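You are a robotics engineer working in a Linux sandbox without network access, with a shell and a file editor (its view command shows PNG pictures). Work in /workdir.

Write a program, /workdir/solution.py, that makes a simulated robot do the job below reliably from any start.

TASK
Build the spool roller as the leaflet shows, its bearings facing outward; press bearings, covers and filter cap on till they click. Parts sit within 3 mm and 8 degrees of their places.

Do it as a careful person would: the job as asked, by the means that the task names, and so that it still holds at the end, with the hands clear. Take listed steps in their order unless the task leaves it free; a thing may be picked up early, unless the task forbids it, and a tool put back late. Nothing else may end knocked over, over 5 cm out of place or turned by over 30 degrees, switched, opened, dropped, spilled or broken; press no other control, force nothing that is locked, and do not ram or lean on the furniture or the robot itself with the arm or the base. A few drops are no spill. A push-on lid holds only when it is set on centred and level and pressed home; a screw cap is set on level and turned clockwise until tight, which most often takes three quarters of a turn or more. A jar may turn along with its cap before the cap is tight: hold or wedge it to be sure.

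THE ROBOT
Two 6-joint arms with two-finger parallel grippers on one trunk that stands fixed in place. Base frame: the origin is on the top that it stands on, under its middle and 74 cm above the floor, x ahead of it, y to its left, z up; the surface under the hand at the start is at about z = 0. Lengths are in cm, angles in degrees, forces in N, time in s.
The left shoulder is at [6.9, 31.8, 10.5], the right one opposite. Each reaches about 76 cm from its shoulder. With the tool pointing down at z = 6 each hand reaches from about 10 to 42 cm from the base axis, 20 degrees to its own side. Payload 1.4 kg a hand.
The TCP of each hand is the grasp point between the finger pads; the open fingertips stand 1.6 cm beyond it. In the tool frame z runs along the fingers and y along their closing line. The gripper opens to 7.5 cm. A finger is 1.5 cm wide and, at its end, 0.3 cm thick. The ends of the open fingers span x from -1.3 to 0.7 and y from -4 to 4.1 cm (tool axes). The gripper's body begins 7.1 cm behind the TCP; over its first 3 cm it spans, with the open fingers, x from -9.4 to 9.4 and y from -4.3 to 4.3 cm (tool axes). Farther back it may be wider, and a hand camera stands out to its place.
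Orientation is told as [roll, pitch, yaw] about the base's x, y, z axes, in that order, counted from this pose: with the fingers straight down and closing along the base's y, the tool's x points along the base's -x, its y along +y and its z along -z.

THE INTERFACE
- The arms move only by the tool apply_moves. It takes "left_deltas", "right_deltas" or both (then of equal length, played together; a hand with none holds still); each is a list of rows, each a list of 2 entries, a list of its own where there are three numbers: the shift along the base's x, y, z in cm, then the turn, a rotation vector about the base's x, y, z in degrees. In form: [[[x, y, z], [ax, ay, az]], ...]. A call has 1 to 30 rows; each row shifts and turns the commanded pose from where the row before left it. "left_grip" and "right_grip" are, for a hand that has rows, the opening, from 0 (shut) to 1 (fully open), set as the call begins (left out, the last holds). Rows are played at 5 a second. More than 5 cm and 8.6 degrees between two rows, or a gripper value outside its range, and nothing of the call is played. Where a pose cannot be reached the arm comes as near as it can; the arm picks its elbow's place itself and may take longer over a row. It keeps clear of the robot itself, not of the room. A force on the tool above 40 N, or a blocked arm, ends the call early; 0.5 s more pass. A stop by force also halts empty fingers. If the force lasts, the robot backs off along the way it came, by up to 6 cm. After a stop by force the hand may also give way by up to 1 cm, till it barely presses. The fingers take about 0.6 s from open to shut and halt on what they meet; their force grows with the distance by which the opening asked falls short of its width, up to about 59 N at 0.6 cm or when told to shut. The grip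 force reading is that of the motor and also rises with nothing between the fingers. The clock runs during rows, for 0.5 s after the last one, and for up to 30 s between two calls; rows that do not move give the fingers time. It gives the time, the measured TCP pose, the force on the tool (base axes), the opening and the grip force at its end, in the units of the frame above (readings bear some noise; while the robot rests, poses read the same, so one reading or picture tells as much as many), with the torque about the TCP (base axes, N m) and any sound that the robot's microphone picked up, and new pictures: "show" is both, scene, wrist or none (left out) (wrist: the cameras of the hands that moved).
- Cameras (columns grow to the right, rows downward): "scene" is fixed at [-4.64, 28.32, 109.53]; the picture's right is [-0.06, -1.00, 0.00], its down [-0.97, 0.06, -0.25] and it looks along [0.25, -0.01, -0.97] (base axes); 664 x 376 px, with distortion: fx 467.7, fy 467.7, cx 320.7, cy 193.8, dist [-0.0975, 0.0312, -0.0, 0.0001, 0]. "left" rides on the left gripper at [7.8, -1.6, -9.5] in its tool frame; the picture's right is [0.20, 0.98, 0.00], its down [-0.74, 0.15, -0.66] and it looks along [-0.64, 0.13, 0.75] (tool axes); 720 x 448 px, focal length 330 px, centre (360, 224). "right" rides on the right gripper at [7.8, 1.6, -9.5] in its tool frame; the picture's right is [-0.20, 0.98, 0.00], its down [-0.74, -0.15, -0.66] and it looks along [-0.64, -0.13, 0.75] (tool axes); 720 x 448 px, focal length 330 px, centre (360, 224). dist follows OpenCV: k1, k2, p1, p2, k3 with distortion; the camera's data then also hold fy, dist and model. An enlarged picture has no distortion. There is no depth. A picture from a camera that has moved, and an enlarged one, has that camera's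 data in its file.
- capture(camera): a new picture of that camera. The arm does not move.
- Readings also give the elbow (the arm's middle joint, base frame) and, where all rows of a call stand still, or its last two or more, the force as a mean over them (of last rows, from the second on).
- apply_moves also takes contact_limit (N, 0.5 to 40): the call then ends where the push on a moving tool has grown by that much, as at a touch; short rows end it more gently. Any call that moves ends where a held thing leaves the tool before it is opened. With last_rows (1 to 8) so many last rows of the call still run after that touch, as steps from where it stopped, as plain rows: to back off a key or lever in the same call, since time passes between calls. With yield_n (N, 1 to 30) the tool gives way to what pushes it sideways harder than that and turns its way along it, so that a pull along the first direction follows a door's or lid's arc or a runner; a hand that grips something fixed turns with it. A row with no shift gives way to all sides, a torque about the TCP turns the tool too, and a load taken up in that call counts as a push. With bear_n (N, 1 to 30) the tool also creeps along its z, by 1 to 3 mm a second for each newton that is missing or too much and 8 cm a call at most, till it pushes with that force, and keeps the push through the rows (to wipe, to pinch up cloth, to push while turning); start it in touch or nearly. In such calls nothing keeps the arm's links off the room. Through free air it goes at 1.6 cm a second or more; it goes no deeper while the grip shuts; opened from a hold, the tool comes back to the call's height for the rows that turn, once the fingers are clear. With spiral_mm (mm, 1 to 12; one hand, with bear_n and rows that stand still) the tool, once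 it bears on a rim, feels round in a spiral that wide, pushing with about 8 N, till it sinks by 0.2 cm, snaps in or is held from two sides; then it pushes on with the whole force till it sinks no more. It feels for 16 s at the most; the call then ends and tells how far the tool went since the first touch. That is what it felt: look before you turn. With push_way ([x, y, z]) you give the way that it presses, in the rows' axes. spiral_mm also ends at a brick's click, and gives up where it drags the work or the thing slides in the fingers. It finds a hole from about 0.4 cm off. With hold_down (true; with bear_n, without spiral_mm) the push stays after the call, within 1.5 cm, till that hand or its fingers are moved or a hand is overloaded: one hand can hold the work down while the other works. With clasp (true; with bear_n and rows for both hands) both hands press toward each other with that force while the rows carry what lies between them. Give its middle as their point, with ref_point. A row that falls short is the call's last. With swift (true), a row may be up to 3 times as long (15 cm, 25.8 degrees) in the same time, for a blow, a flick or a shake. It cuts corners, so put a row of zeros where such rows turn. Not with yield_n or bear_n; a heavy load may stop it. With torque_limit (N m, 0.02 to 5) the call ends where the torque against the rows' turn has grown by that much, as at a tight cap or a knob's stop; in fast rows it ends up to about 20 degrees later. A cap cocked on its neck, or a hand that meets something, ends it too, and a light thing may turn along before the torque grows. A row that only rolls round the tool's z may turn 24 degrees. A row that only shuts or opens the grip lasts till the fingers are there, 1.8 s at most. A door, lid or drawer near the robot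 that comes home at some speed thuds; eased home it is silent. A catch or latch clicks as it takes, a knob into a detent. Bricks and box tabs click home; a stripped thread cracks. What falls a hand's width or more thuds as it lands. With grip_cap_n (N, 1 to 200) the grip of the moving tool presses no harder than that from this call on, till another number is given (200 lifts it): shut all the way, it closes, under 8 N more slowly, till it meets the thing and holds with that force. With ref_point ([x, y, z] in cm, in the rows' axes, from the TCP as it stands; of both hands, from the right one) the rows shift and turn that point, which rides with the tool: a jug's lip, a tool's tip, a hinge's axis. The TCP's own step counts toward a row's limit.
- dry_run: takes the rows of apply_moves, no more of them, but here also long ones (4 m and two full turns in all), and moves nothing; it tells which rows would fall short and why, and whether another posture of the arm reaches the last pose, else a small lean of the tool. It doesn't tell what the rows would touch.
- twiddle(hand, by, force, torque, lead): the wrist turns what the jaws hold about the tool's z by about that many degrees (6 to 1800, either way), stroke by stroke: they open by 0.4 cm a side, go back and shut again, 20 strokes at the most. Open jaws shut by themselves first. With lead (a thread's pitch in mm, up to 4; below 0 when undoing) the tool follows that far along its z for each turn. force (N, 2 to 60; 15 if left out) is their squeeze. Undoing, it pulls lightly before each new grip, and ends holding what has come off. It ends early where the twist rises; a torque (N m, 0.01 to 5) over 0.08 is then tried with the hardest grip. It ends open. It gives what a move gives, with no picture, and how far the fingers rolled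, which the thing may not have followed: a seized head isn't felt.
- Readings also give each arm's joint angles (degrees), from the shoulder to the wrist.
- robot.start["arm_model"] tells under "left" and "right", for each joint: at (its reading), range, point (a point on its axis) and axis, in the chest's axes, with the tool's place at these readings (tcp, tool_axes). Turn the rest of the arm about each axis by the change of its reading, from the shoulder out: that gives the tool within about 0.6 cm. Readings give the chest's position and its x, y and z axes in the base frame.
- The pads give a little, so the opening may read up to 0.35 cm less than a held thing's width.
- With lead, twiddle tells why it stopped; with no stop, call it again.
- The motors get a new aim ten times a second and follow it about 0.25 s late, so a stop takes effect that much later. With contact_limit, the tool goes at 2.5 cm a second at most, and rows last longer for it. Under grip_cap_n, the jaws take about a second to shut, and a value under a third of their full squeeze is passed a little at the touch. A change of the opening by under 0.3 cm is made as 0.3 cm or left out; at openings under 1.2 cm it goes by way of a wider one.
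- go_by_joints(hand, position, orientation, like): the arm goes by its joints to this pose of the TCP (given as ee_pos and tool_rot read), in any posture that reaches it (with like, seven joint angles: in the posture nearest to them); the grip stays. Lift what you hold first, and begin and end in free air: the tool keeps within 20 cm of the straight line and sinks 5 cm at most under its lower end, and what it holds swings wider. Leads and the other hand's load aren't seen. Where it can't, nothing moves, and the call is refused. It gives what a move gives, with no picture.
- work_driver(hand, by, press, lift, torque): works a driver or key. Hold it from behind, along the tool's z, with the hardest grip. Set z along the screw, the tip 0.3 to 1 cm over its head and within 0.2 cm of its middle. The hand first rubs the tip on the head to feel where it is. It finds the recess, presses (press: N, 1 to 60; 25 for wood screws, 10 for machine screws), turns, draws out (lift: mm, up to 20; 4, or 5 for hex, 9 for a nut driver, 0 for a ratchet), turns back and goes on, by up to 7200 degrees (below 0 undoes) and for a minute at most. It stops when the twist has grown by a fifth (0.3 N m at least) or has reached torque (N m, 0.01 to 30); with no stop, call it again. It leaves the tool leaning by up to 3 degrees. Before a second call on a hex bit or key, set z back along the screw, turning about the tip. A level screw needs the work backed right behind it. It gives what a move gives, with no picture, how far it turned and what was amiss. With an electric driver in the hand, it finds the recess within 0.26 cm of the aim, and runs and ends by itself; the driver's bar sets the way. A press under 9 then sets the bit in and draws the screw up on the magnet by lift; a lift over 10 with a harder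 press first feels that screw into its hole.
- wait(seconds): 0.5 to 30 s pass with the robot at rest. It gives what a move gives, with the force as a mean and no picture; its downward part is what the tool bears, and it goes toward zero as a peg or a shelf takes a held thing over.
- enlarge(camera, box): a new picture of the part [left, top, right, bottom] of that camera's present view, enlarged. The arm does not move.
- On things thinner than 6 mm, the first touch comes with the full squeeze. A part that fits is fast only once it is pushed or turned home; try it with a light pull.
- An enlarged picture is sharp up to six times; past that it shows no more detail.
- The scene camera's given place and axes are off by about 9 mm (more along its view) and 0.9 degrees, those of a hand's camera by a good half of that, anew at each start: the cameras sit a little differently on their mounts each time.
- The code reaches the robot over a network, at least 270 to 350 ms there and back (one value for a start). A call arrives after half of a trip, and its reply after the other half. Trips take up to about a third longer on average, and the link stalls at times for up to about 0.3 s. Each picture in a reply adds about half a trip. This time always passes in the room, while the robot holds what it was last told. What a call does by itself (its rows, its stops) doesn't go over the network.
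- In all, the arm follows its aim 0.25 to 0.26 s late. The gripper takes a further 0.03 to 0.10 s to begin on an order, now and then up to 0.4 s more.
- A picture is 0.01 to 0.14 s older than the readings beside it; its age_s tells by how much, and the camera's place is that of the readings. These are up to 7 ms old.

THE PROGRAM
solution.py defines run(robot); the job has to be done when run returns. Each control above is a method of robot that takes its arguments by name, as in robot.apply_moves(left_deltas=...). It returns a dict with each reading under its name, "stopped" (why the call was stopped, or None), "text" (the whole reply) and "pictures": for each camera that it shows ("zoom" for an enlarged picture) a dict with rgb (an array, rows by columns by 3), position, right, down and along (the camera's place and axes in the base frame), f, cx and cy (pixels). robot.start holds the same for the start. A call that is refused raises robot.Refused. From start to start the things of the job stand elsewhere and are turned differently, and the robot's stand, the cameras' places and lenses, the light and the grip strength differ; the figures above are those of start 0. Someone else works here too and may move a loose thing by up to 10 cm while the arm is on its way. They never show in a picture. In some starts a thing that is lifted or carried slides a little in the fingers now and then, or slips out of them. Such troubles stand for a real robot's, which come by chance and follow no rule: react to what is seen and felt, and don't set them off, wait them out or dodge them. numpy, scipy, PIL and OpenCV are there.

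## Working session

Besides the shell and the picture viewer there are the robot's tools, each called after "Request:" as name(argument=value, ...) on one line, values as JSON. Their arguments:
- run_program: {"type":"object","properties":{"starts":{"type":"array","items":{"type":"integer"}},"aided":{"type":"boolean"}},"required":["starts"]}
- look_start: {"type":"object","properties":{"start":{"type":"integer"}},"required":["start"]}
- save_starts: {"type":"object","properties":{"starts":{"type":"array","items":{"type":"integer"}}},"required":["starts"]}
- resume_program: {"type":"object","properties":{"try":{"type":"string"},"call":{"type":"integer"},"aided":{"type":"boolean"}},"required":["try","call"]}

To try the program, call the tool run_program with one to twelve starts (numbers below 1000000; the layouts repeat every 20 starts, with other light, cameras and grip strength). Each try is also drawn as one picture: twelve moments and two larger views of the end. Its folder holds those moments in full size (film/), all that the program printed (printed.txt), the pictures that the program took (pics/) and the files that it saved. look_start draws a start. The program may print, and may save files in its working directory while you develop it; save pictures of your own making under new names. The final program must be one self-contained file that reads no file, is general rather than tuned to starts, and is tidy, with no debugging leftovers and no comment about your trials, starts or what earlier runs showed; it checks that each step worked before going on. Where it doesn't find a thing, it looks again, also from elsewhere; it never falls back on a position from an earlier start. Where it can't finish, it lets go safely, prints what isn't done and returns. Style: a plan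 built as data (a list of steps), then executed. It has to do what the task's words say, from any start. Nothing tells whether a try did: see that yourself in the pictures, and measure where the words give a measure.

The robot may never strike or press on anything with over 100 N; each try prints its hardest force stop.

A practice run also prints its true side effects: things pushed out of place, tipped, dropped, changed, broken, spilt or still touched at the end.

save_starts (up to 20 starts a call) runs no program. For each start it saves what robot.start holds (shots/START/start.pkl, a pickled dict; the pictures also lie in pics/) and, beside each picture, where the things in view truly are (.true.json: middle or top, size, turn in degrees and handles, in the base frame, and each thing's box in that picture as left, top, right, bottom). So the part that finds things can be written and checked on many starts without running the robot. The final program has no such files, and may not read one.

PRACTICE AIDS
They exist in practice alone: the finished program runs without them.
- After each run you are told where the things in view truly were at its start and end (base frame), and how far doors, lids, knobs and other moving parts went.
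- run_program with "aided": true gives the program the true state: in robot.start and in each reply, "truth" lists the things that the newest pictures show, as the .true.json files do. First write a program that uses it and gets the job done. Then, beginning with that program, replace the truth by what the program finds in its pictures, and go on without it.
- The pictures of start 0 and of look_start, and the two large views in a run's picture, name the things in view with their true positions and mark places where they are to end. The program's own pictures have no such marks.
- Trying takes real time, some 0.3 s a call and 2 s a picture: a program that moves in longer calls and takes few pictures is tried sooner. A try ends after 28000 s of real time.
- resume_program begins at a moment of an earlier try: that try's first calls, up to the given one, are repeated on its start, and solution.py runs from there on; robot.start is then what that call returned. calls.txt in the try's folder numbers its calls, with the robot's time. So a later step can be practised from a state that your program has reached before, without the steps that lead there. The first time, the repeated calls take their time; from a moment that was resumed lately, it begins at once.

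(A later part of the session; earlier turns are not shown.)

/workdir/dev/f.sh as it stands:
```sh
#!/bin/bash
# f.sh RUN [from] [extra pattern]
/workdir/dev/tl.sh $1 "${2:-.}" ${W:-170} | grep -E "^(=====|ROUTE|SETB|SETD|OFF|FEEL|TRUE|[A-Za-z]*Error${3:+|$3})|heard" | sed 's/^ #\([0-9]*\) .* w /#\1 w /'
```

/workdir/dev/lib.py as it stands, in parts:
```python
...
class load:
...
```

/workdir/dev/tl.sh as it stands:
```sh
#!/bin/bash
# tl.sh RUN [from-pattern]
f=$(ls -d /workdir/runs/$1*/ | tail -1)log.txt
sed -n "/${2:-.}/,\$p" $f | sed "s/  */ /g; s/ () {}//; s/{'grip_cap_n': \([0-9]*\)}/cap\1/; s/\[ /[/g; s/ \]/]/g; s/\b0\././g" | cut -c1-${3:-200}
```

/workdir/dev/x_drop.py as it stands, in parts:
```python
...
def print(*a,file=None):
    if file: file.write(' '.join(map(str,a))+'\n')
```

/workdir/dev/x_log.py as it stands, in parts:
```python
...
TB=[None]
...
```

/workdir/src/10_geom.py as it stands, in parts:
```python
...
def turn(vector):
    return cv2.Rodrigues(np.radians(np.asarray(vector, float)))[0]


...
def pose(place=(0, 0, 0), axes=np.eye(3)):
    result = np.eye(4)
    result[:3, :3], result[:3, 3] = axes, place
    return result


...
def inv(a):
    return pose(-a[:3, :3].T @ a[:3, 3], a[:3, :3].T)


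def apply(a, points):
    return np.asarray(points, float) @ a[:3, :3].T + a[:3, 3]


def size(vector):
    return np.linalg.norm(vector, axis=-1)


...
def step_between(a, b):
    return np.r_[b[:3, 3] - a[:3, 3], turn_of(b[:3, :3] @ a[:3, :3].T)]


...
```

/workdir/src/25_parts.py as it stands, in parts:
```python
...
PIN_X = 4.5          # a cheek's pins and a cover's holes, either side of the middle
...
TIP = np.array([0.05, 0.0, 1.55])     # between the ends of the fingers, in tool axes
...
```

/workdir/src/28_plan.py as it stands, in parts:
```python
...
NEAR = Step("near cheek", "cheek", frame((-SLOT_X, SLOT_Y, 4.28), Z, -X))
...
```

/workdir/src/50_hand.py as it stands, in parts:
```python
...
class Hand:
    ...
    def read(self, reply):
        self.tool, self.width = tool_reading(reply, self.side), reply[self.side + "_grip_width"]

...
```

```bash
cd /workdir; cat dev/x_log.py; cat dev/mshow.py; cat dev/x_full.py dev/x_drop.py
```

```text
# ======== DEV LOGGING
import pickle,time,traceback
np.set_printoptions(precision=2,suppress=True,linewidth=200)
CAP=[1600];LOG=[];OUT=open('log.txt','w')
def say(*a): print(*a,file=OUT);OUT.flush()
_look=Hand.look
def look(self,*a,**k):
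    p=_look(self,*a,**k);p.n=len(LOG)
    LOG.append(dict(png=cv2.imencode('.png',p.rgb.astype(np.uint8))[1],f=p.focal,cx=p.centre[0]+.5,cy=p.centre[1]+.5,eye=p.eye,tint=p.tint,side=self.side,tool=self.tool,width=self.width,other=self.other.tool,owidth=self.other.width,fits=[],truth=[t for t in self.robot.last.get('truth',[]) if 'corners' not in t],held=self.load and (self.load.kind,self.held,self.grasp)))
    say('  pic',p.n,self.side,'f %.0f'%p.focal);return p
Hand.look=look
_fit=fit
NAME={id(v):k for k,v in SHAPES.items()}
def fit(p,parts,guess,slack,plays=(),back=None):
    r=_fit(p,parts,guess,slack,plays,back);parts=r.parts;names=[NAME.get(id(s),'hand') for s,_ in parts]
    if hasattr(p,'n') and not QUIET:
        LOG[p.n]['fits'].append(([(n,at) for n,(_,at) in zip(names,parts)],guess,r[0],r[1],slack))
        LOG[p.n].setdefault('final',[]).extend((n,r[0]@at) for n,(_,at) in zip(names,parts) if n!='hand')
        say('   fit','+'.join(n[:3] for n in names),'match %.2f'%r[1],'at',r[0][:3,3],'moved',step_between(guess,r[0]))
    return r
_play=Hand.play
def play(self,aims,*a,**k):
    try:
        _play(self,aims,*a,**k);r=self.robot.last
    except Setback as e:
        say('  SETBACK in play',e,EXTRA(self.robot.last));raise
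    say(' #%d t%.0f'%(self.robot.n,r['clock']),self.side[0],len(aims),a,k,self.tool[:3,3],'err',step_between(self.aim,self.tool)[:3],'F',np.array(r[self.side+'_contact_force']),'w',self.width,r[self.side+'_grasp_force'],EXTRA(r));return r
Hand.play=play
def EXTRA(r): return ' | '.join(x for x in r['text'].split('\n') if not x.startswith(('left_','right_','chest','clock','truth','left joints allow','right joints allow')))[:500]
class Spy:
    def __init__(s,r): s.r=r;s.n=0;s.start=r.start;s.Refused=r.Refused;s.last=r.start
    def __getattr__(s,k):
        f=getattr(s.r,k)
        def g(**a):
            s.n+=1;assert s.n<CAP[0],'too long';s.last=f(**a);return s.last
        return g
def logged(f):
    def run(robot):
        try: f(Spy(robot))
        except Exception: traceback.print_exc(file=OUT)
        finally: pickle.dump(LOG,open('log.pkl','wb'));pickle.dump(CHECK,open('check.pkl','wb'));OUT.flush()
    return run
def _final(name):
    f=globals()[name]
    def g(picture,kind,*a,**k):
        QUIET.append(1)
        try: r=f(picture,kind,*a,**k)
        finally: QUIET.pop()
        if not QUIET:
            if r[1]>.15 or name!='identify': LOG[picture.n].setdefault('final',[]).append((kind,r[0]))
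            if r[1]>.15 or name!='identify': say('   '+name,kind,'sure %.2f'%r[1],'at',r[0][:3,3],'tilt %.0f'%angle(r[0][:3,2],Z),*(['moved',step_between(a[0],r[0])] if name!='identify' else []))
        return r
    globals()[name]=g
QUIET=[]
for _n in ('identify','follow','locate'): _final(_n)
import io,base64,zlib
CHECK={}
class _P(pickle.Pickler):
    def persistent_id(s,o):
        if isinstance(o,Spy): return 'robot'
        if isinstance(o,type) and globals().get(o.__name__) is o and o.__name__ in('Bench','Hand','Thing','Picture','Grasp','Step','Box'): return o.__name__
        if isinstance(o,np.ndarray) and o.size>100000: return 'none'
def checkpoint(bench,tag=''):
    f=io.BytesIO();_P(f).dump(bench);CHECK[bench.robot.n]=base64.b64encode(zlib.compress(f.getvalue())).decode();say('===== CHECKPOINT',bench.robot.n,tag)
def restore(robot,n,text):
    class U(pickle.Unpickler):
        def persistent_load(s,k): return robot if k=='robot' else None if k=='none' else globals()[k]
    robot.n=n;return U(io.BytesIO(zlib.decompress(base64.b64decode(text)))).load()
RESUME=None
def true(robot,*names,near=None):
    r=robot.capture(camera='left');say('TRUE',[(t['name'][-5:],t['centre'],t.get('tilt'),t.get('yaw')) for t in r['truth'] if any(t['name'].endswith(n) for n in names) and (near is None or size(np.array(t['centre'])-near)<9)])
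def _wrap(owner,name,before=None,after=None):
    f=owner[name] if isinstance(owner,dict) else getattr(owner,name)
    def g(*a,**k):
        if before: before(*a)
        r=f(*a,**k)
        if after: after(r,*a)
        return r
    owner.__setitem__(name,g) if isinstance(owner,dict) else setattr(owner,name,g)
TB=[None]
def terr(b,kind,rel):
    T=b.robot.last.get('truth',[])
    for t in T:
        if t['name']=='roller base': TB[0]=pose(np.array(t['centre'])*[1,1,0],turn((t['yaw']+90)*Z))
    c=apply(rel,{'cheek':(0,-.85,.7),'cover':(0,0,.44)}.get(kind,(0,0,0)))
    return TB[0] is not None and min([apply(inv(TB[0]),t['centre'])-c for t in T if t['name'].endswith(kind)],key=size,default=None)
def attempt(b,f,n=3):
    for k in range(n):
        try: return f()
        except (Setback,b.robot.Refused) as e:
            say('RETRY',e)
            for h in b.hands.values(): h.back_out()
    raise Setback('gave up')
G=globals()
_wrap(G,'plan_route',lambda *a:CPU.append(time.process_time()),lambda r,kind,*a:say('ROUTE',kind,r and [(s[0],n,GRASPS[kind][n].name) for s,n in r],'cpu %.0f'%(time.process_time()-CPU.pop())))
CPU=[]
_wrap(G,'take',lambda h,t,n,s:say('TAKE',h.side,t.kind,GRASPS[t.kind][n].name,t.place))
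_wrap(G,'sight_held',None,lambda r,h:say('HELD',h.side,'slip',step_between(inv(GRASPS[h.load.kind][h.grasp].tool),h.held)))
_wrap(G,'set_down',lambda h:say('SETDOWN',h.side))
_wrap(Fitter,'sight',None,lambda r,f,*a:f.hand.load and say('OFF',(inv(f.seat)@f.hand.tool@f.hand.held)[:3,3],step_between(f.tool_for(0),f.hand.tool)[3:],'true-est',terr(f.bench,f.step.kind,inv(f.bench.base)@f.hand.tool@f.hand.held)))
_wrap(Fitter,'come_near',lambda f:checkpoint(f.bench,'in hand '+f.step.name))
_wrap(Fitter,'feel_in',lambda f:say('FEEL'),lambda r,f:checkpoint(f.bench,'is in '+f.step.name))
_init=Setback.__init__
def _si(s,*a): _init(s,*a);say('SETBACK',*a)
Setback.__init__=_si
# mshow.py cols scale RUN:n,n ...
exec(open('/workdir/dev/lib.py').read())
ims=[]
for a in sys.argv[3:]:
  run,ns=a.split(':');P=load(run.replace('s','_start'))
  for n in map(int,ns.split(',')):
    p=P[n];best={}
    for k,w in p.e.get('final',[]):
        best={key:v for key,v in best.items() if v[0]!=k or size(v[1][:3,3]-w[:3,3])>1.5};best[len(best),id(w)]=(k,w)
    its=list(best.values())
    ims.append(overlay(p,[(k,w,[(SHAPES[k2],inv(w)@w2) for k2,w2 in its if w2 is not w]) for k,w in its],'%s %d %s'%(run,n%len(P),p.e['side'][0])))
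sheet(ims,cols=int(sys.argv[1]),scale=float(sys.argv[2]))

_wrap(Fitter,'carry_out',lambda f:checkpoint(f.bench,'begin '+f.step.name),lambda r,f:true(f.bench.robot,'base','cheek','cover','bearing','cup','plug','cap',near=f.seat[:3,3]))
_wrap(Fitter,'confirm',lambda f:say('CONFIRM'))
_wrap(Fitter,'press_home',lambda f:checkpoint(f.bench,'press '+f.step.name))
_run=run
@logged
def run(robot):
    if not RESUME: return _run(robot)
    b=restore(robot,*RESUME[:2]);todo=PLAN[RESUME[2]:]
    while todo and persist(b,Fitter(b,todo[0]).carry_out): print('Done',todo.pop(0).name)
    persist(b,lambda:stand_clear(b))

CAP[0]=2600
DROP=[0];RD=np.random.default_rng(int(time.time()*1e3)%100000)
def drop(h):
    DROP[0]-=1;k=h.load.kind;say('DROP',k,h.side,(h.tool@h.held)[:3,3]);at=(h.tool@h.held)[:3,3]*[1,1,0]
    h.grip(h.width+.7);h.robot.wait(seconds=2);r=h.robot.capture(camera='scene')
    say('DROPPED',[(t['centre'],t.get('tilt'),t.get('yaw')) for t in sorted([t for t in r['truth'] if t['name'].endswith(k)],key=lambda t:size(t['centre']-at))[:1]])
    h.grip(0)
_p2=Hand.play
def play2(h,aims,*a,**k):
    if DROP[0]>0 and h.load and not h.other.load and len(aims)>9 and a==(None,) and RD.random()<.55:
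        _p2(h,aims[:RD.integers(2,len(aims))],*a,**k);drop(h);raise Setback('regripped')
    return _p2(h,aims,*a,**k)
Hand.play=play2
@logged
def run(robot):
    if RESUME: b=restore(robot,*RESUME[:2]);todo=PLAN[RESUME[2]:]
    else: b=Bench(robot);persist(b,b.survey);todo=PLAN
    for st in todo:
        DROP[0]=1
        ok=persist(b,Fitter(b,st).carry_out);say('RESULT',st.name,ok)
        if not ok: break
    persist(b,lambda:stand_clear(b))
def print(*a,file=None):
    if file: file.write(' '.join(map(str,a))+'\n')
```

```bash
cd /workdir; dev/f.sh 026_start31 "first near bearing" | head -70
```

```text
===== CHECKPOINT 227 begin first near bearing
ROUTE bearing [('r', 33, 'lying'), ('l', 18, 'mount')] cpu 2
SETBACK the bearing slipped out of the right hand
===== CHECKPOINT 247 begin first near bearing
ROUTE bearing [('r', 32, 'lying'), ('l', 21, 'mount')] cpu 2
SETBACK the right hand does not get to the bearing
===== CHECKPOINT 271 begin first near bearing
ROUTE bearing [('r', 33, 'lying'), ('l', 19, 'mount')] cpu 3
SETBACK the right hand does not get to the bearing
===== CHECKPOINT 294 begin first near bearing
ROUTE bearing [('l', 35, 'lying'), ('r', 14, 'mount'), ('l', 23, 'mount')] cpu 3
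===== CHECKPOINT 353 in hand first near bearing
OFF [-.91 4.73 3.38] [.9 -2.81 1.3] true-est [-.08 -.02 .26]
OFF [-.01 .1 2.71] [-1.06 -.56 .05] true-est [-.04 .06 .12]
FEEL
OFF [.13 -.14 1.67] [.74 .04 -.23] true-est [.02 .06 .14]
OFF [-.1 .03 1.74] [-.09 .26 -.04] true-est [-.02 .02 .19]
OFF [-.13 .09 1.7] [-.11 1.11 .19] true-est [-.05 .08 .08]
OFF [.14 -.17 1.67] [-.03 -.45 -.07] true-est [.02 .05 .13]
OFF [.28 -.42 .54] [-.93 -.34 -.15] true-est [. -.01 .13]
===== CHECKPOINT 376 is in first near bearing
===== CHECKPOINT 379 press first near bearing
SETBACK the first near bearing has fallen off
===== CHECKPOINT 389 begin first near bearing
ROUTE bearing [('l', 35, 'lying'), ('r', 15, 'mount'), ('l', 6, 'mount')] cpu 2
SETBACK the fingers did not close on the bearing as they should
===== CHECKPOINT 456 begin first near bearing
ROUTE bearing [('r', 15, 'mount'), ('l', 23, 'mount')] cpu 2
===== CHECKPOINT 483 in hand first near bearing
OFF [-.68 5.5 2.89] [1.65 -4.36 .83] true-est [.06 -.11 .4]
OFF [.02 .19 2.84] [-.55 .14 -.06] true-est [-.02 .05 .38]
FEEL
OFF [.02 -.12 1.7] [.46 .2 -.06] true-est [-.08 .15 .4]
OFF [-.04 .04 1.79] [-.42 .12 .12] true-est [-.01 .11 .38]
OFF [-.11 -.22 1.32] [-.37 .9 .64] true-est [-.05 .14 .41]
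OFF [-.06 -.09 2.] [-1.51 .96 .25] true-est [-.03 .11 .41]
OFF [.31 -.21 1.61] [.02 -.36 .04] true-est [-.02 .08 .35]
OFF [.14 -.27 1.76] [.01 -.04 -.1] true-est [-.07 .12 .38]
OFF [.17 -.56 .59] [.47 -.33 .01] true-est [-.06 .13 .45]
===== CHECKPOINT 515 is in first near bearing
===== CHECKPOINT 518 press first near bearing
SETBACK the first near bearing has fallen off
===== CHECKPOINT 530 begin first near bearing
ROUTE bearing [('l', 29, 'lying'), ('r', 3, 'mount'), ('l', 18, 'mount')] cpu 3
===== CHECKPOINT 594 in hand first near bearing
OFF [.57 3.47 2.85] [1.37 -1.78 -.06] true-est [.06 -. .23]
OFF [.02 .2 2.61] [1.47 -.04 -.3] true-est [.08 .14 .39]
FEEL
OFF [. -.09 1.71] [-1.35 .18 .35] true-est [-.02 .22 .45]
OFF [.01 -.25 1.23] [-.24 1.74 .41] true-est [.05 .18 .44]
OFF [-.17 -.1 1.85] [-.72 1.08 .55] true-est [.02 .19 .35]
OFF [.29 -.2 1.71] [-.16 -.23 .13] true-est [-.03 .23 .39]
OFF [.25 -.17 1.73] [-.64 -.21 .08] true-est [-.02 .2 .38]
OFF [.15 -.17 1.71] [1.19 .92 -.07] true-est [.04 .24 .41]
OFF [-.21 .19 1.72] [.15 -.34 -.06] true-est [-.04 .17 .38]
OFF [-.31 .09 1.32] [-1.47 1.12 .22] true-est [.03 .17 .45]
OFF [-.34 .32 1.64] [-1.6 .64 -.08] true-est [-.09 .23 .4]
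OFF [.48 -.4 1.58] [.21 -.53 .28] true-est [-.12 .24 .42]
OFF [.32 -.4 1.74] [.14 -.24 -.5] true-est [-.06 .18 .42]
OFF [.32 -.52 1.05] [.52 .43 -.18] true-est [-.13 .18 .4]
OFF [.29 -.35 1.86] [.05 .6 -.47] true-est [-.13 .23 .44]
OFF [-.4 .43 1.68] [.19 .05 -.15] true-est [-.13 .13 .4]
OFF [-.21 .1 1.29] [1.14 1.31 .06] true-est [-.08 .21 .46]
OFF [-.38 .49 1.77] [.03 .97 -.25] true-est [-.13 .15 .41]
SETBACK the first near bearing does not go in
===== CHECKPOINT 658 begin first near bearing
ROUTE bearing [('l', 18, 'mount'), ('r', 10, 'mount'), ('l', 19, 'mount')] cpu 3
===== CHECKPOINT 703 in hand first near bearing
OFF [.29 3.8 2.53] [.59 -.52 -.14] true-est [-.03 -.11 .04]
OFF [.08 .06 2.62] [-.86 .1 .07] true-est [-.04 -.08 .04]
```

```bash
cd /workdir; dev/tl.sh 026_start31 "CHECKPOINT 376" 170 | head -24; echo ......; dev/tl.sh 026_start31 "CHECKPOINT 515" 170 | head -24
```

```text
===== CHECKPOINT 376 is in first near bearing
 #377 t613 l 2 [24.84 14.22 6.05] err [-.03 .12 -.04] F [.1 -.7 .8] w .64 40.2 
 #378 t614 l 2 (1.1400000000000001,) cap200 [24.83 14.23 6.04] err [-.04 .13 -.05] F [-.2 -.2 .3] w 1.14 .0 
 #379 t616 l 7 [25.23 13.99 10.21] err [.02 .08 -.37] F [.2 -.6 -.1] w 1.14 .0 
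===== CHECKPOINT 379 press first near bearing
 #380 t618 l 2 (3.43,) {} [25.85 14.87 10.42] err [.1 .09 .03] F [.9 -.9 .5] w 3.44 .0 
 pic 158 left f 330
 fit bas+che+che+bea match .85 at [27.86 15.63 -.46] moved [-.14 -.35 .1 -.53 -.35 -.11]
 #382 t619 l 2 (3.43,) {} [25.33 14.55 8.48] err [.06 .05 -.02] F [1.3 -1. .1] w 3.44 .1 
 pic 159 left f 330
 fit bas+che+che+bea match .81 at [27.85 15.71 -.39] moved [-.01 .07 .07 .09 .28 -.45]
 #384 t622 l 3 [25.11 14.72 6.71] err [.02 .04 .] F [.9 -.9 .8] w 3.44 .0 
 #385 t623 l 2 () {'opening': 1.6500000000000001} [25.3 14.71 6.72] err [.01 .03 .03] F [. 1.2 -.9] w 1.63 .5 
 #386 t624 l 4 [25.37 14.67 6.44] err [.13 .01 .35] F [-.4 -1.1 1.9] w 1.63 .4 
 #387 t626 l 2 (0,) cap200 [25.77 14.64 6.41] err [.53 -.02 .32] F [1.7 -.3 1.9] w .5 51.1 
 #388 t627 l 2 (2.83,) cap200 [25.67 14.59 6.27] err [.43 -.07 .18] F [1.9 .3 .8] w 2.78 .0 
 #389 t630 l 7 [25.39 14.86 10.51] err [.02 .03 -.28] F [-.5 -.8 .] w 2.8 .0 
SETBACK the first near bearing has fallen off
===== CHECKPOINT 389 begin first near bearing
 #390 t633 l 15 (None,) {} [19.14 35.02 13.97] err [.14 .02 -.03] F [.9 -.7 -.2] w 2.8 .0 
 #391 t636 r 9 (1.5,) {} [23.39 -5.64 10.98] err [-.28 .02 -.02] F [-1.7 -1.8 -1.9] w 1.55 .0 
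 pic 160 right f 330
 fit bas+che+che match .93 at [27.54 17.23 1.3] moved [-.32 1.52 1.69 5.42 -3.14 1.23]
 identify bearing sure .88 at [23.75 -5.71 1.8] tilt 3
......
===== CHECKPOINT 515 is in first near bearing
 #516 t827 l 2 [24.7 14.48 6.2] err [-.11 -. -.19] F [.7 -.2 .] w .66 32.2 
 #517 t829 l 2 (1.1600000000000001,) cap200 [24.72 14.45 6.22] err [-.09 -.03 -.17] F [-.9 1.3 -.3] w 1.15 .1 
 #518 t831 l 7 [24.84 14.28 10.51] err [-.27 .07 -.36] F [-.1 .3 -1.3] w 1.15 .0 
===== CHECKPOINT 518 press first near bearing
 #519 t832 l 2 (3.43,) {} [25.69 14.75 10.39] err [-.08 .06 -.06] F [.2 -1.5 .8] w 3.46 .1 
 pic 216 left f 330
 fit bas+che+che+bea match .82 at [27.75 15.65 -.38] moved [-.15 -.34 .13 -.55 -.51 -.21]
 #521 t834 l 2 (3.43,) {} [25.12 14.71 8.75] err [.02 .1 -.08] F [.5 -1. .3] w 3.46 .2 
 pic 217 left f 330
 fit bas+che+che+bea match .82 at [27.77 15.56 -.45] moved [.02 -.09 -.07 .13 .33 -.16]
 #523 t836 l 4 [25.07 14.45 6.78] err [.08 .02 .19] F [.8 .6 .5] w 3.46 .0 
 #524 t838 l 2 [24.92 14.33 6.63] err [. -.09 .24] F [.5 -.1 .3] w 3.46 .0 
 #525 t839 l 2 [24.95 14.44 6.51] err [-.04 -.08 .16] F [. .5 .2] w 3.46 .0 
 #526 t840 l 2 () {'opening': 1.6500000000000001} [25.25 14.44 6.46] err [.06 -.08 .12] F [-.3 .3 .7] w 1.65 .0 
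 #527 t842 l 4 [25.24 14.38 6.36] err [.1 -.13 .62] F [.3 -.1 4.1] w 1.65 .1 
 #528 t843 l 2 (0,) cap200 [25.66 14.25 6.34] err [.52 -.26 .6] F [1.8 -.2 1.8] w .5 51.0 
 #529 t845 l 2 (2.83,) cap200 [25.91 14.05 6.29] err [.77 -.46 .55] F [.8 -.4 1.7] w 2.78 .0 
 #530 t847 l 8 [25.28 14.51 10.52] err [.01 -.06 -.15] F [-.2 -.3 .5] w 2.8 .0 
SETBACK the first near bearing has fallen off
===== CHECKPOINT 530 begin first near bearing
 #531 t850 l 9 (1.5,) {} [24.53 14.46 11.] err [-.26 .04 .] F [.6 -1.4 .] w 1.5 .0 
 pic 218 left f 330
 fit bas+che+che match .80 at [27.8 15.55 -.43] moved [.03 -.01 .02 -.22 -.89 -.04]
```

```bash
cd /workdir; python3 dev/mshow.py 2 1 026s31:157,159,215,217,218,219
```

```text
(no output)
```

View /tmp/a.png

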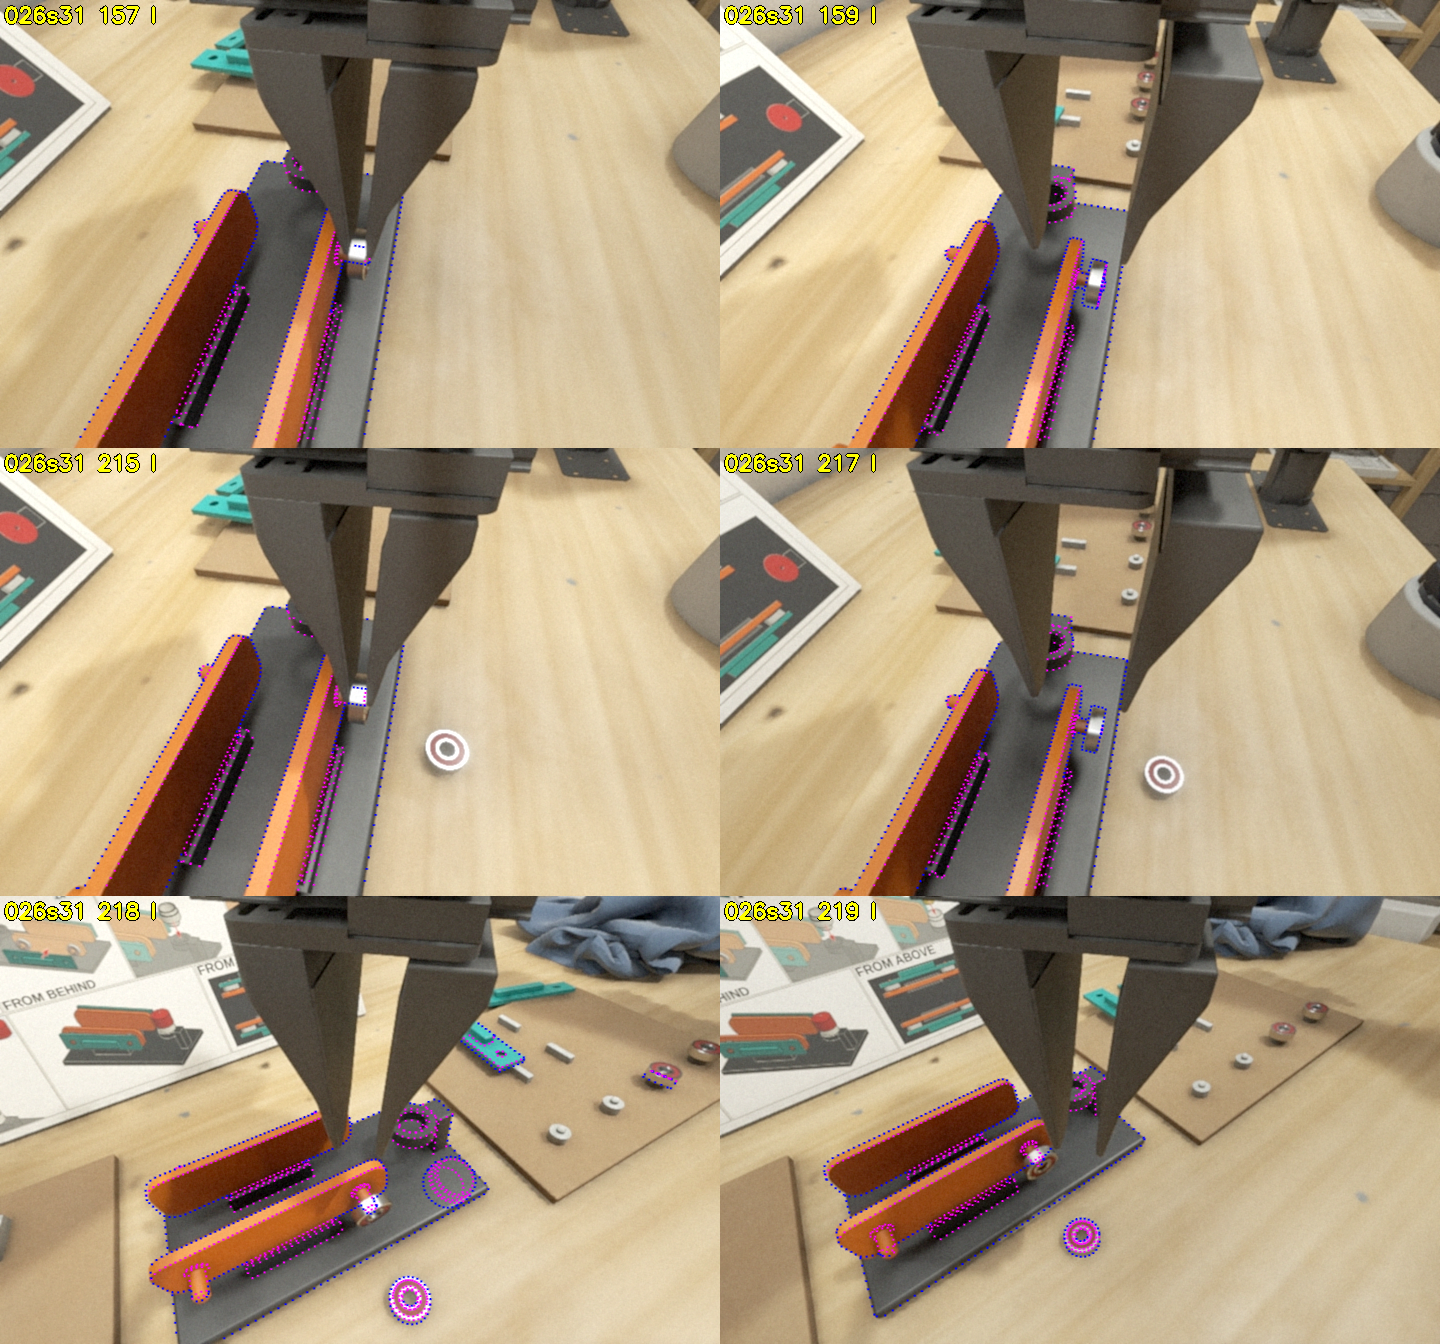

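```bash
cd /workdir; cat > /tmp/t.py <<'E'
exec(open('/workdir/dev/lib.py').read())
P=load('026_start31')
for n in (152,153,157,158,159,215,216,217,218,219):
    p=P[n];f=max([f for f in p.e['fits'] if f[0][0][0]=='base'],key=lambda f:f[3])
    b=f[2];print(n,'base',b[:3,3],'up',b[:3,2],'tipinbase',apply(inv(b)@p.e['tool'],TIP),'toolz',(inv(b)@p.e['tool'])[:3,2],'pin',apply(f[0][1][1],(PIN_X,0,.7)),'rock',step_between(NEAR.seat,f[0][1][1]), f[0][3][1][:3,3] if len(f[0])>3 else '')
    T=p.e['truth'];B=[t for t in T if t['name']=='roller base'][0];TB=pose(np.array(B['centre'])*[1,1,0],turn((B['yaw']+90)*Z))
    print('    ',[(t['name'][-5:],apply(inv(TB),t['centre']),t.get('tilt')) for t in T if t['name'].endswith(('cheek','bearing')) and size(apply(inv(TB),t['centre'])-[-3,0,4])<5])
E
python3 /tmp/t.py
```

```text
152 base [27.94 16.   -0.72] up [0.07 0.03 1.  ] tipinbase [-5.76 -1.6   5.07] toolz [-0.01  0.07 -1.  ] pin [-3.05 -1.66  4.28] rock [ 0.    0.04 -0.05 -0.54  0.04  0.06] 
     [('cheek', array([-3.1,  2.8,  3.5]), 90), ('aring', array([-5.8, -1.6,  4.5]), 89)]
153 base [27.92 16.09 -0.61] up [0.07 0.03 1.  ] tipinbase [-4.71 -1.72  4.85] toolz [-0.02  0.09 -1.  ] pin [-3.05 -1.63  4.3 ] rock [ 0.01  0.07 -0.08 -1.24  0.2  -0.02] 
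     [('cheek', array([-3.1,  2.8,  3.5]), 90), ('aring', array([-4.7, -1.7,  4.3]), 89)]
157 base [28.   15.99 -0.56] up [0.07 0.03 1.  ] tipinbase [-3.6  -1.73  4.75] toolz [-0.01  0.08 -1.  ] pin [-3.06 -1.48  4.47] rock [ 0.01  0.21 -0.17 -4.49  0.1  -0.18] 
     [('cheek', array([-3.1,  2.8,  3.5]), 90), ('aring', array([-3.6, -1.8,  4.2]), 89)]
158 base [27.86 15.63 -0.46] up [0.06 0.04 1.  ] tipinbase [-2.72 -1.11  9.14] toolz [-0.01  0.02 -1.  ] pin [-3.21 -1.43  4.48] rock [-0.12  0.24 -0.19 -5.32 -2.86 -0.38] [-3.75 -1.43  4.45]
     [('cheek', array([-3.2,  2.8,  3.4]), 93), ('aring', array([-3.9, -1.7,  4.1]), 93)]
159 base [27.85 15.71 -0.39] up [0.07 0.04 1.  ] tipinbase [-3.12 -1.45  7.07] toolz [ 0.  0. -1.] pin [-3.3  -1.26  4.69] rock [-0.14  0.38 -0.2  -8.32 -3.51 -0.99] [-3.83 -1.26  4.65]
     [('cheek', array([-3.2,  2.8,  3.4]), 93), ('aring', array([-3.9, -1.7,  4.1]), 93)]
215 base [27.9  15.99 -0.51] up [0.07 0.03 1.  ] tipinbase [-3.58 -1.43  4.86] toolz [-0.01  0.08 -1.  ] pin [-2.96 -1.53  4.49] rock [ 0.12  0.16 -0.05 -2.92  2.87 -0.35] 
     [('cheek', array([-2.9,  2.8,  3.5]), 87), ('aring', array([-3.6, -1.6,  4.4]), 89)]
216 base [27.75 15.65 -0.38] up [0.06 0.03 1.  ] tipinbase [-2.74 -1.21  9.03] toolz [-0.01  0.02 -1.  ] pin [-3.27 -1.33  4.73] rock [-0.14  0.33 -0.05 -6.85 -3.   -0.72] [-3.85 -1.33  4.67]
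     [('cheek', array([-3.1,  2.8,  3.4]), 93), ('aring', array([-3.9, -1.7,  4.1]), 93)]
217 base [27.77 15.56 -0.45] up [0.07 0.03 1.  ] tipinbase [-3.27 -1.13  7.41] toolz [-0. -0. -1.] pin [-3.29 -1.33  4.64] rock [-0.15  0.33 -0.12 -6.63 -3.27 -0.89] [-3.87 -1.33  4.58]
     [('cheek', array([-3.1,  2.8,  3.4]), 93), ('aring', array([-3.9, -1.7,  4.1]), 93)]
218 base [27.8  15.55 -0.43] up [0.05 0.04 1.  ] tipinbase [-3.81 -1.45  9.64] toolz [ 0.05  0.04 -1.  ] pin [-3.28 -1.56  4.4 ] rock [-0.15  0.13  0.01 -1.9  -3.14 -0.92] 
     [('cheek', array([-3.15,  2.85,  3.4 ]), 93), ('aring', array([-3.97, -1.67,  4.1 ]), 100)]
219 base [27.61 15.56 -0.72] up [0.05 0.03 1.  ] tipinbase [-8.2  -2.16  9.67] toolz [ 0.05  0.03 -1.  ] pin [-3.29 -1.59  4.42] rock [-0.16  0.1   0.08 -1.3  -3.42 -0.87] 
     [('cheek', array([-3.15,  2.85,  3.4 ]), 93), ('aring', array([-3.97, -1.67,  4.1 ]), 100)]
```

```bash
cd /workdir; cat src/30_vision.py
```

```text
# ---------------------------------------------------------------- seeing

RANDOM = np.random.default_rng(1)
SURE = 0.3     # a thing counts as seen from here on


def ramp(value, low, high):
    return np.clip((value - low) / (high - low), 0, 1)


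def grown(mask, pixels):
    return cv2.dilate(mask, np.ones((2 * int(pixels) + 1,) * 2, np.uint8))


def chroma(rgb):
    """How much redder than green and how much greener than blue, as logarithms."""
    level = np.log(rgb + 6)
    return level[..., 0] - level[..., 1], level[..., 1] - level[..., 2]


def wood_tint(rgb):
    """The bench's chroma in this camera: the yardstick for all other colours."""
    red, warm = chroma(np.asarray(rgb, np.float32))
    wood = (red > 0.03) & (red < 0.35) & (warm > 0.15) & (warm < 0.6) & (rgb[..., 1] > 80)
    return (float(np.median(red[wood])), float(np.median(warm[wood]))) if wood.any() else (0.16, 0.27)


class Picture:
    """A picture, the pose of its camera, and the shapes (with their poses) that stand in its view."""

    def __init__(self, shot, eye, tint, blockers=()):
        self.rgb = np.asarray(shot["rgb"], np.float32)
        self.focal, self.centre = shot["f"], np.array([shot["cx"], shot["cy"]]) - 0.5
        self.eye, self.tint, self.blockers = eye, tint, list(blockers)
        self.extent = np.array(self.rgb.shape[1::-1])
        self.kept = {}

    def pixels(self, points):
        ahead = apply(inv(self.eye), points)
        return ahead[..., :2] / np.maximum(ahead[..., 2:], 0.3) * self.focal + self.centre

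    def ground(self, pixels, height):
        """Where the rays through these pixels meet the level `height`."""
        flat = (np.asarray(pixels, float) - self.centre) / self.focal
        rays = np.concatenate([flat, np.ones_like(flat[..., :1])], -1) @ self.eye[:3, :3].T
        return self.eye[:3, 3] + rays * (height - self.eye[2, 3]) / np.minimum(rays[..., 2:], -0.01)

    def smooth(self, blur):
        blur = 0.8 * 2 ** max(0, round(np.log2(blur / 0.8)))
        if blur not in self.kept:
            self.kept[blur] = cv2.GaussianBlur(16 * np.sqrt(self.rgb + 4), (0, 0), blur)
        return self.kept[blur]

    def paint(self, kind):
        """For each pixel, from 0 to 1, how well it has the colour of that kind of thing."""
        if kind not in self.kept:
            rgb = cv2.GaussianBlur(self.rgb, (0, 0), 1.0)
            red, warm = chroma(rgb)
            wood_red, wood_warm = self.tint
            wood = (np.abs(red - wood_red) < 0.08) & (np.abs(warm - wood_warm) < 0.12)
            light = rgb[..., 0] / (np.median(rgb[..., 0][wood]) if wood.mean() > 0.05 else 170.0)
            pale = ramp((red + warm) / (wood_red + wood_warm), 0.9, 0.1) * ramp(red, -0.25, -0.15)
            grey = ramp(pale, 0.2, 0.55)
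            crimson = ramp(red - 1.3 * warm, 0.15, 0.35) * ramp(red - wood_red, 0.08, 0.2)
            self.kept[kind] = {
                "cheek": ramp(red - wood_red, 0.11, 0.23) * (1 - crimson) * ramp(light + ramp(red, 0.5, 1), 0.4, 0.65),
                "cover": ramp(red, -0.15, -0.35) * ramp(warm, -0.2, -0.1),
                "plug": ramp(warm - wood_warm - 2 * (red - wood_red), 0.2, 0.38) * ramp(warm - wood_warm, 0.05, 0.2),
                "cap": crimson,
                "bearing": crimson,
                "cup": pale * ramp(light, 0.4, 0.6),
                "denim": ramp(warm - wood_warm, -0.29, -0.35) * ramp(red, -0.35, -0.25),
                "paper": grey * ramp(light, 0.75, 0.9),
                "wood": wood,
                "base": np.maximum(grey * ramp(light, 0.95, 0.75), ramp(light, 0.3, 0.2)),
            }[kind].astype(np.float32)
        return self.kept[kind]

    def silhouette(self, shape, where, shrink=1):
        mask = np.zeros(self.extent[::-1] // shrink, np.uint8)
        for piece in shape.pieces:
            corners = np.clip(self.pixels(apply(where, piece)) / shrink * 8, -1e5, 1e5).astype(np.int32)
            cv2.fillConvexPoly(mask, cv2.convexHull(corners), 1, shift=3)
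        return mask

    def open_view(self):
        if "open" not in self.kept:
            blocked = np.zeros(self.extent[::-1], np.uint8)
            for shape, where in self.blockers:
                blocked |= self.silhouette(shape, where)
            self.kept["open"] = 1 - grown(blocked, 2 + self.focal / 200)
        return self.kept["open"]

    def edges(self):
        """The picture's edges, one pixel wide, as complex numbers: strength from 0 to 1, and twice the angle."""
        if "edges" not in self.kept:
            image = self.smooth(self.focal / 800)
            dx, dy = (cv2.Sobel(image, cv2.CV_32F, k, 1 - k) for k in (1, 0))
            contrast = np.hypot(dx, dy).max(2)
            least = max(10, 3 * np.median(contrast))
            thin = cv2.Canny(dx.astype(np.int16), dy.astype(np.int16), least, 1.5 * least, L2gradient=True) > 0
            way = np.exp(1j * np.angle(((dx + 1j * dy) ** 2).sum(2)))
            self.kept["edges"] = thin * way * contrast / (contrast + 2 * least)
        return self.kept["edges"]

    def behind(self, blockers):
        """The same picture with more shapes standing in its view."""
        other = copy(self)
        other.blockers = self.blockers + list(blockers)
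        other.kept = {key: value for key, value in self.kept.items() if key != "open"}
        return other

    def marks(self, shape, where, riders=(), count=500):
        """Visible marks on the shape's edges: place on the shape, pixel, outward normal, and whether only
        background lies beyond. Riders are shapes that may hide it, posed in its frame."""
        eye = apply(inv(where), self.eye[:3, 3])
        spacing = 4 / self.focal
        for _ in range(2):
            edges, shares, outline = shape.edge_marks(eye, spacing)
            points, along = shape.on_edges(edges, shares)
            pixels = self.pixels(apply(where, points))
            keep = np.flatnonzero(((pixels > 5) & (pixels < self.extent - 6)).all(1))
            if len(keep) < 1.2 * count:
                break
            spacing *= len(keep) / count
        keep = keep[~shape.hides(eye, points[keep])]
        for other, at in [*riders, *[(s, inv(where) @ at) for s, at in self.blockers]]:
            keep = keep[~other.hides(apply(inv(at), eye), apply(inv(at), points[keep]))]
        points, pixels = points[keep], pixels[keep]
        outward = unit(np.cross(along[keep], points - eye))
        outward *= np.where((outward * shape.sides[edges[keep]].sum(1)).sum(1) < 0, -1, 1)[:, None]
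        tangent = unit(self.pixels(apply(where, points + 0.01 * along[keep])) - pixels)
        normals = tangent[:, ::-1] * [1, -1]
        normals *= np.sign((normals * (self.pixels(apply(where, points + 0.01 * outward)) - pixels)).sum(1))[:, None]
        return points, pixels, normals, outline[keep] & ~shape.hides(eye, eye + 9 * (points + 0.04 * outward - eye))


def sample(image, pixels):
    pixels = pixels.astype(np.float32)
    return cv2.remap(image, pixels[..., 0], pixels[..., 1], cv2.INTER_CUBIC, borderMode=cv2.BORDER_REPLICATE)


STEPS = np.arange(-16, 17)


def riders_of(part, parts):
    return [(other[0], inv(part[1]) @ other[1]) for other in parts if other is not part]


def edge_evidence(picture, part, parts, where, reach):
    """Looks for edges across each mark, `reach` cm to either side, in STEPS. Gives how the marks move with the pose,
    the strength and the exact place of the edge at each step, and which marks lie on the outline."""
    shape, at = part
    points, pixels, normals, outer = picture.marks(shape, where @ at, riders_of(part, parts), 200 + 300 // len(parts))
    if not len(points):
        return np.zeros((0, 6)), np.zeros((0, len(STEPS))), np.zeros((0, len(STEPS))), outer
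    points, seen = apply(at, points), inv(picture.eye) @ where
    ahead = apply(seen, points)
    step = np.clip(reach * picture.focal / np.median(ahead[:, 2]) / STEPS[-1], 0.4, 6)
    slope = np.c_[normals, -(normals * ahead[:, :2]).sum(1) / ahead[:, 2]] @ seen[:3, :3]
    slope *= picture.focal / ahead[:, 2:] / step
    line = pixels[:, None] + normals[:, None] * step * np.arange(STEPS[0] - 1, STEPS[-1] + 2)[:, None]
    across, along = max(1, step) * normals[:, None], max(1.5, step) * normals[:, None, ::-1] * [1, -1]
    image = picture.smooth(0.7 * step)
    contrast = size(sum(sample(image, line + k * along + across) - sample(image, line + k * along - across)
                        for k in (-1, 0, 1))) / 3
    before, here, after = contrast[:, :-2], contrast[:, 1:-1], contrast[:, 2:]
    excess = np.maximum(here - np.clip(2 * np.percentile(here, 20), 1, 3.5), 0)
    strength = ((here > before) & (here >= after)) * excess / (excess + 5)
    if shape.paint:
        inside, outside = (sample(picture.paint(shape.paint), line[:, 1:-1] + k * across) for k in (-2.5, 2.5))
        strength *= np.where(outer[:, None], np.clip(0.3 + 0.7 * inside - 0.5 * outside, 0.1, 1),
                             0.3 + 0.15 * (inside + outside))
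    place = STEPS + np.clip(0.5 * (before - after) / np.minimum(before - 2 * here + after, -1e-6), -0.5, 0.5)
    return np.c_[slope, np.radians(np.cross(points, slope))], strength, place, outer


def attraction(strength, place, width):
    """For each mark and step: the pull of the edge that draws most, and that edge's place."""
    pulls = strength[:, None] * np.exp(-0.5 * ((STEPS[:, None] - STEPS) / width) ** 2).astype(np.float32)
    pull = np.pad(pulls.max(2), ((0, 0), (1, 1)))
    return pull, np.pad(np.take_along_axis(place, pulls.argmax(2), 1), ((0, 0), (1, 1)))


def best_step(slope, strength, place, stiffness, drift, draws):
    """The change of pose that lays most marks on edges: random draws of edges, the best of them refined."""
    rows = np.arange(len(slope))

    def under(table, steps):
        return table[rows, np.clip(np.rint(steps @ slope.T).astype(int) - STEPS[0] + 1, 0, len(STEPS) + 1)]

    def solve(slopes, weights, targets):
        weighted = np.swapaxes(slopes * weights[..., None], -1, -2)
        pull = weighted @ targets[..., None] - (stiffness * drift)[:, None]
        return np.linalg.solve(weighted @ slopes + np.diag(stiffness), pull)[..., 0]

    def merit(steps):
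        return under(narrow[0], steps).sum(1) - 0.004 * len(rows) * (stiffness * (steps + drift) ** 2).sum(1)

    narrow, wide = attraction(strength, place, 1.6), attraction(strength, place, 3.5)
    steps = np.zeros((1, len(drift)))
    if draws:
        odds = (strength ** 2).ravel().astype(float) + 1e-12
        marks, at = np.divmod(RANDOM.choice(odds.size, (draws, 8), p=odds / odds.sum()), len(STEPS))
        drawn = solve(slope[marks], 1.0 * (np.arange(8) < RANDOM.integers(2, 9, (draws, 1))), place[marks, at])
        steps = np.r_[steps, drawn[np.argsort(-merit(drawn))[:24]]]
    for pull, target in [wide] * 3 + [narrow] * 5:
        steps = solve(slope, 0.15 * under(pull, steps), under(target, steps))
    step = steps[merit(steps).argmax()]
    return step, under(narrow[0], step[None])[0]


# Some parts, by number, may shift and turn about `pivot` against the others: six figures of `slack` tell how far.
Play = namedtuple("Play", "members pivot slack")
# A second picture, from a camera that rides with the parts and has them at `anchor`, of a shape that stands at `where`.
LookBack = namedtuple("LookBack", "picture anchor shape where")
Fitting = namedtuple("Fitting", "where match parts")


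def fit(picture, parts, guess, slack, plays=(), back=None):
    """The pose at which the edges of the parts (shapes with their poses in a common frame) lie on those of the picture,
    how well they do, from 0 to 1, and the parts as they then are.
    `slack` is how far the guess may be off, along and about its own axes."""
    slack = np.array([np.repeat(slack, 6 // len(slack))] + [play.slack for play in plays], float)
    radius = min(4, max(size(apply(at, shape.corners)).max() for shape, at in parts))
    reach = 2 * slack[:, :3].max() + np.radians(slack[:, 3:].max()) * radius
    where, match, placed, drift, free = guess, 0.0, list(parts), np.zeros_like(slack), slack > 0
    finest = 0.3 if back else 0.03
    for reach in [reach] + [reach / 2.2 ** k for k in range(6) if reach / 2.2 ** k > finest + 0.03] + [finest]:
        found = [edge_evidence(picture, part, placed, where, reach) for part in placed]
        if back:
            part = (back.shape, inv(where) @ back.where)
            slope, *rest = edge_evidence(back.picture, part, [part], back.anchor, reach)
            found.append((-slope, *rest))
        slope, strength, place, outer = (np.concatenate(column) for column in zip(*found))
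        if len(slope) < 15:
            return Fitting(guess, 0.0, parts)
        owner = np.repeat(range(len(found)), [len(evidence[0]) for evidence in found])
        slope = np.stack([slope] + [np.c_[slope[:, :3], slope[:, 3:] - np.radians(np.cross(play.pivot, slope[:, :3]))]
                                    * np.isin(owner, play.members)[:, None] for play in plays], 1)
        steps = np.zeros_like(slack)
        steps[free], support = best_step(slope[:, free], strength, place, slack[free] ** -2, drift[free],
                                         800 if reach > finest else 0)
        where = where @ nudged(pose(), steps[0])
        match = np.average(ramp(support, 0.03, 0.25), weights=0.4 + outer)
        drift = np.r_[[step_between(pose(), inv(guess) @ where)], drift[1:] + steps[1:]]
        for play, shift in zip(plays, drift[1:]):
            for k in play.members:
                placed[k] = (parts[k][0], nudged(pose(play.pivot), shift) @ inv(pose(play.pivot)) @ parts[k][1])
    return Fitting(where, match, placed)


LEVELS = (0.45, 0.25, 0.7)     # at which a colour is told from its surroundings


def colour_match(picture, kind, where):
    """How well the thing's colour lies where it should, from 0 to 1."""
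    if kind == "bearing":
        eye = unit(apply(inv(where), picture.eye[:3, 3]))
        seal = picture.pixels(apply(where, lathe([(0.76, 0.33 * np.sign(eye[2]))])))
        shown = sample(picture.open_view(), seal) * (abs(eye[2]) > 0.35)
        return ramp(((sample(picture.paint(kind), seal) * shown).sum() + 1) / (shown.sum() + 1), 0, 0.7)
    drawn = picture.silhouette(SHAPES[kind], where) * picture.open_view()
    around = grown(drawn, 2 + 0.1 * np.sqrt(drawn.sum())) * picture.open_view()
    masks = [(picture.paint(SHAPES[kind].paint) > level) * around for level in LEVELS]
    shaded = kind == "cup" and size(where[:3, 3] - picture.eye[:3, 3]) < 18.5     # it then has the bench's colour
    return max(0.85 * shaded, *((drawn & mask).sum() / max((drawn | mask).sum(), 1) for mask in masks))


def edges_explained(picture, kind, where):
    """What share of the edges within the thing's outline its shape accounts for."""
    shape, scale = SHAPES[kind], picture.focal / size(where[:3, 3] - picture.eye[:3, 3])
    drawn = np.zeros(picture.extent[::-1], np.uint8)
    columns, rows = np.rint(picture.marks(shape, where, count=3000)[1]).astype(int).T
    drawn[rows, columns] = 1
    edges = abs(picture.edges()) * picture.open_view() * grown(picture.silhouette(shape, where), 1 + 0.1 * scale)
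    return (edges * grown(drawn, 2 + 0.04 * scale)).sum() / max(edges.sum(), 1)


def locate(picture, kind, guess, slack, pivot=None):
    """The pose of a thing near a guess, and how sure that is, from 0 to 1. The slack holds for the pivot's axes."""
    pivot = guess if pivot is None else pivot
    moved, match, _ = fit(picture, [(SHAPES[kind], inv(pivot) @ guess)], pivot, slack)
    where = moved @ inv(pivot) @ guess
    return where, match * colour_match(picture, kind, where) * edges_explained(picture, kind, where)


def other_guesses(picture, parts, guess, reach, count):
    """The guess, shifted by up to `reach` to where the parts' edges have most edges of the picture along them."""
    ray, found = guess[:3, 3] - picture.eye[:3, 3], []
    spectrum = np.fft.fft2(picture.edges() * picture.open_view())
    for deeper in (0, -0.6 * reach, 0.6 * reach):
        where, drawn = pose(deeper * unit(ray)) @ guess, np.zeros(spectrum.shape, complex)
        scale = picture.focal / max(apply(inv(picture.eye), where[:3, 3])[2], 5)
        for part in parts:
            _, pixels, normals, _ = picture.marks(part[0], where @ part[1], riders_of(part, parts))
            drawn[tuple(np.rint(pixels).astype(int).T[::-1])] = (normals @ [1, 1j]) ** 2
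        overlap = np.fft.fftshift(np.fft.ifft2(spectrum * np.fft.fft2(drawn).conj()).real) / (abs(drawn).sum() + 20)
        overlap = cv2.GaussianBlur(overlap, (0, 0), 0.08 * scale + 1)
        for peak in np.argwhere(overlap == cv2.dilate(overlap, np.ones((int(1.4 * scale) + 3,) * 2)))[:2000]:
            shift = picture.eye[:3, :2] @ (peak[::-1] - picture.extent / 2) / scale
            if size(shift) < reach:
                found.append((overlap[tuple(peak)] * (0.08 * scale + 1), pose(shift) @ where))
    return [where for _, where in sorted(found, key=lambda option: -option[0])[:count]]


def follow(picture, kind, guess, slack):
    """Like `locate`, but it also tries from farther off."""
    results = [locate(picture, kind, guess, slack)]
    if results[0][1] < 0.55:
        results += [locate(picture, kind, other, slack)
                    for other in other_guesses(picture, [(SHAPES[kind], pose())], guess, 3 * slack[0], 4)]
    return max(results, key=lambda result: result[1])


def middle_of(mask):
    moments = cv2.moments(mask, True)
    return np.array([moments["m10"], moments["m01"]]) / max(moments["m00"], 1)


def patches(picture, kind):
    """The patches with that kind's colour and about its size: (mask, place on the bench) for each."""
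    least, most = {"base": (30, 260), "cheek": (8, 110), "cover": (6, 80), "bearing": (0.5, 4), "plug": (1.5, 10),
                   "cup": (2.5, 16), "cap": (3, 16)}[kind]
    found, cleaning = [], cv2.MORPH_CLOSE if kind == "bearing" else cv2.MORPH_OPEN
    for level in LEVELS:
        mask = (picture.paint(kind) > level).astype(np.uint8) * picture.open_view()
        mask = cv2.morphologyEx(mask, cleaning, np.ones((3, 3), np.uint8))
        count, labels, stats, middles = cv2.connectedComponentsWithStats(mask)
        places = picture.ground(middles, 1.8)
        ahead = apply(inv(picture.eye), places)
        areas = stats[:, cv2.CC_STAT_AREA] * (ahead[:, 2] / picture.focal) ** 2 * ahead[:, 2] / size(ahead)
        found += [((labels == k).astype(np.uint8), places[k]) for k in range(1, count)
                  if least < areas[k] < most and size(ahead[k]) < 50
                  and all(size(places[k] - place) > 0.15 * np.sqrt(most) for _, place in found)]
    return found


# How a thing may lie: its tilt, and how readily that is believed.
RESTS = {"cheek": {0: 1, 153: 0.95, 226: 0.9, 270: 0.9}, "cover": {0: 1, 90: 0.9, 134: 0.95, 180: 1},
         "bearing": {0: 1, 90: 0.7}, "plug": {0: 1, 90: 1}, "cup": {0: 1, 60: 1, 90: 1, 180: 0.9},
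         "cap": {0: 1, 25: 1, 90: 0.85, 180: 1}, "base": {0: 1}}


def identify(picture, kind, patch, place, tries):
    """The pose of a thing of this kind that best explains the patch, and how sure that is, from 0 to 1."""
    clear, small = picture.open_view()[::2, ::2], patch[::2, ::2]
    slack = {"base": (0.7, 3), "cheek": (0.7, 8), "cover": (0.7, 10)}.get(kind, (0.7, 12))
    is_round = kind in ("bearing", "plug", "cup", "cap")
    results = []
    for tilt, belief in RESTS[kind].items():
        guesses = []
        is_even = kind in ("bearing", "plug") or kind == "cover" and tilt % 180 == 0
        yaws = range(0, 180 if is_even else 360, 30 if is_round else 12)
        for yaw in [0] if is_round and tilt % 180 == 0 else yaws:
            where = pose(place * [1, 1, kind != "base"], turn(yaw * Z) @ turn(tilt * X))
            for _ in range(4):
                drawn = picture.silhouette(SHAPES[kind], where, 2) * clear
                if drawn.any():
                    where = pose(place - picture.ground(2 * middle_of(drawn), place[2])) @ where
            guesses.append(((drawn & small).sum() / max((drawn | small).sum(), 1), where))
        guesses.sort(key=lambda guess: -guess[0])
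        for k in range(tries):
            where, sure = locate(picture, kind, guesses[k % len(guesses)][1], slack)
            results.append((where, sure * belief))
    return max(results, key=lambda result: result[1])
```

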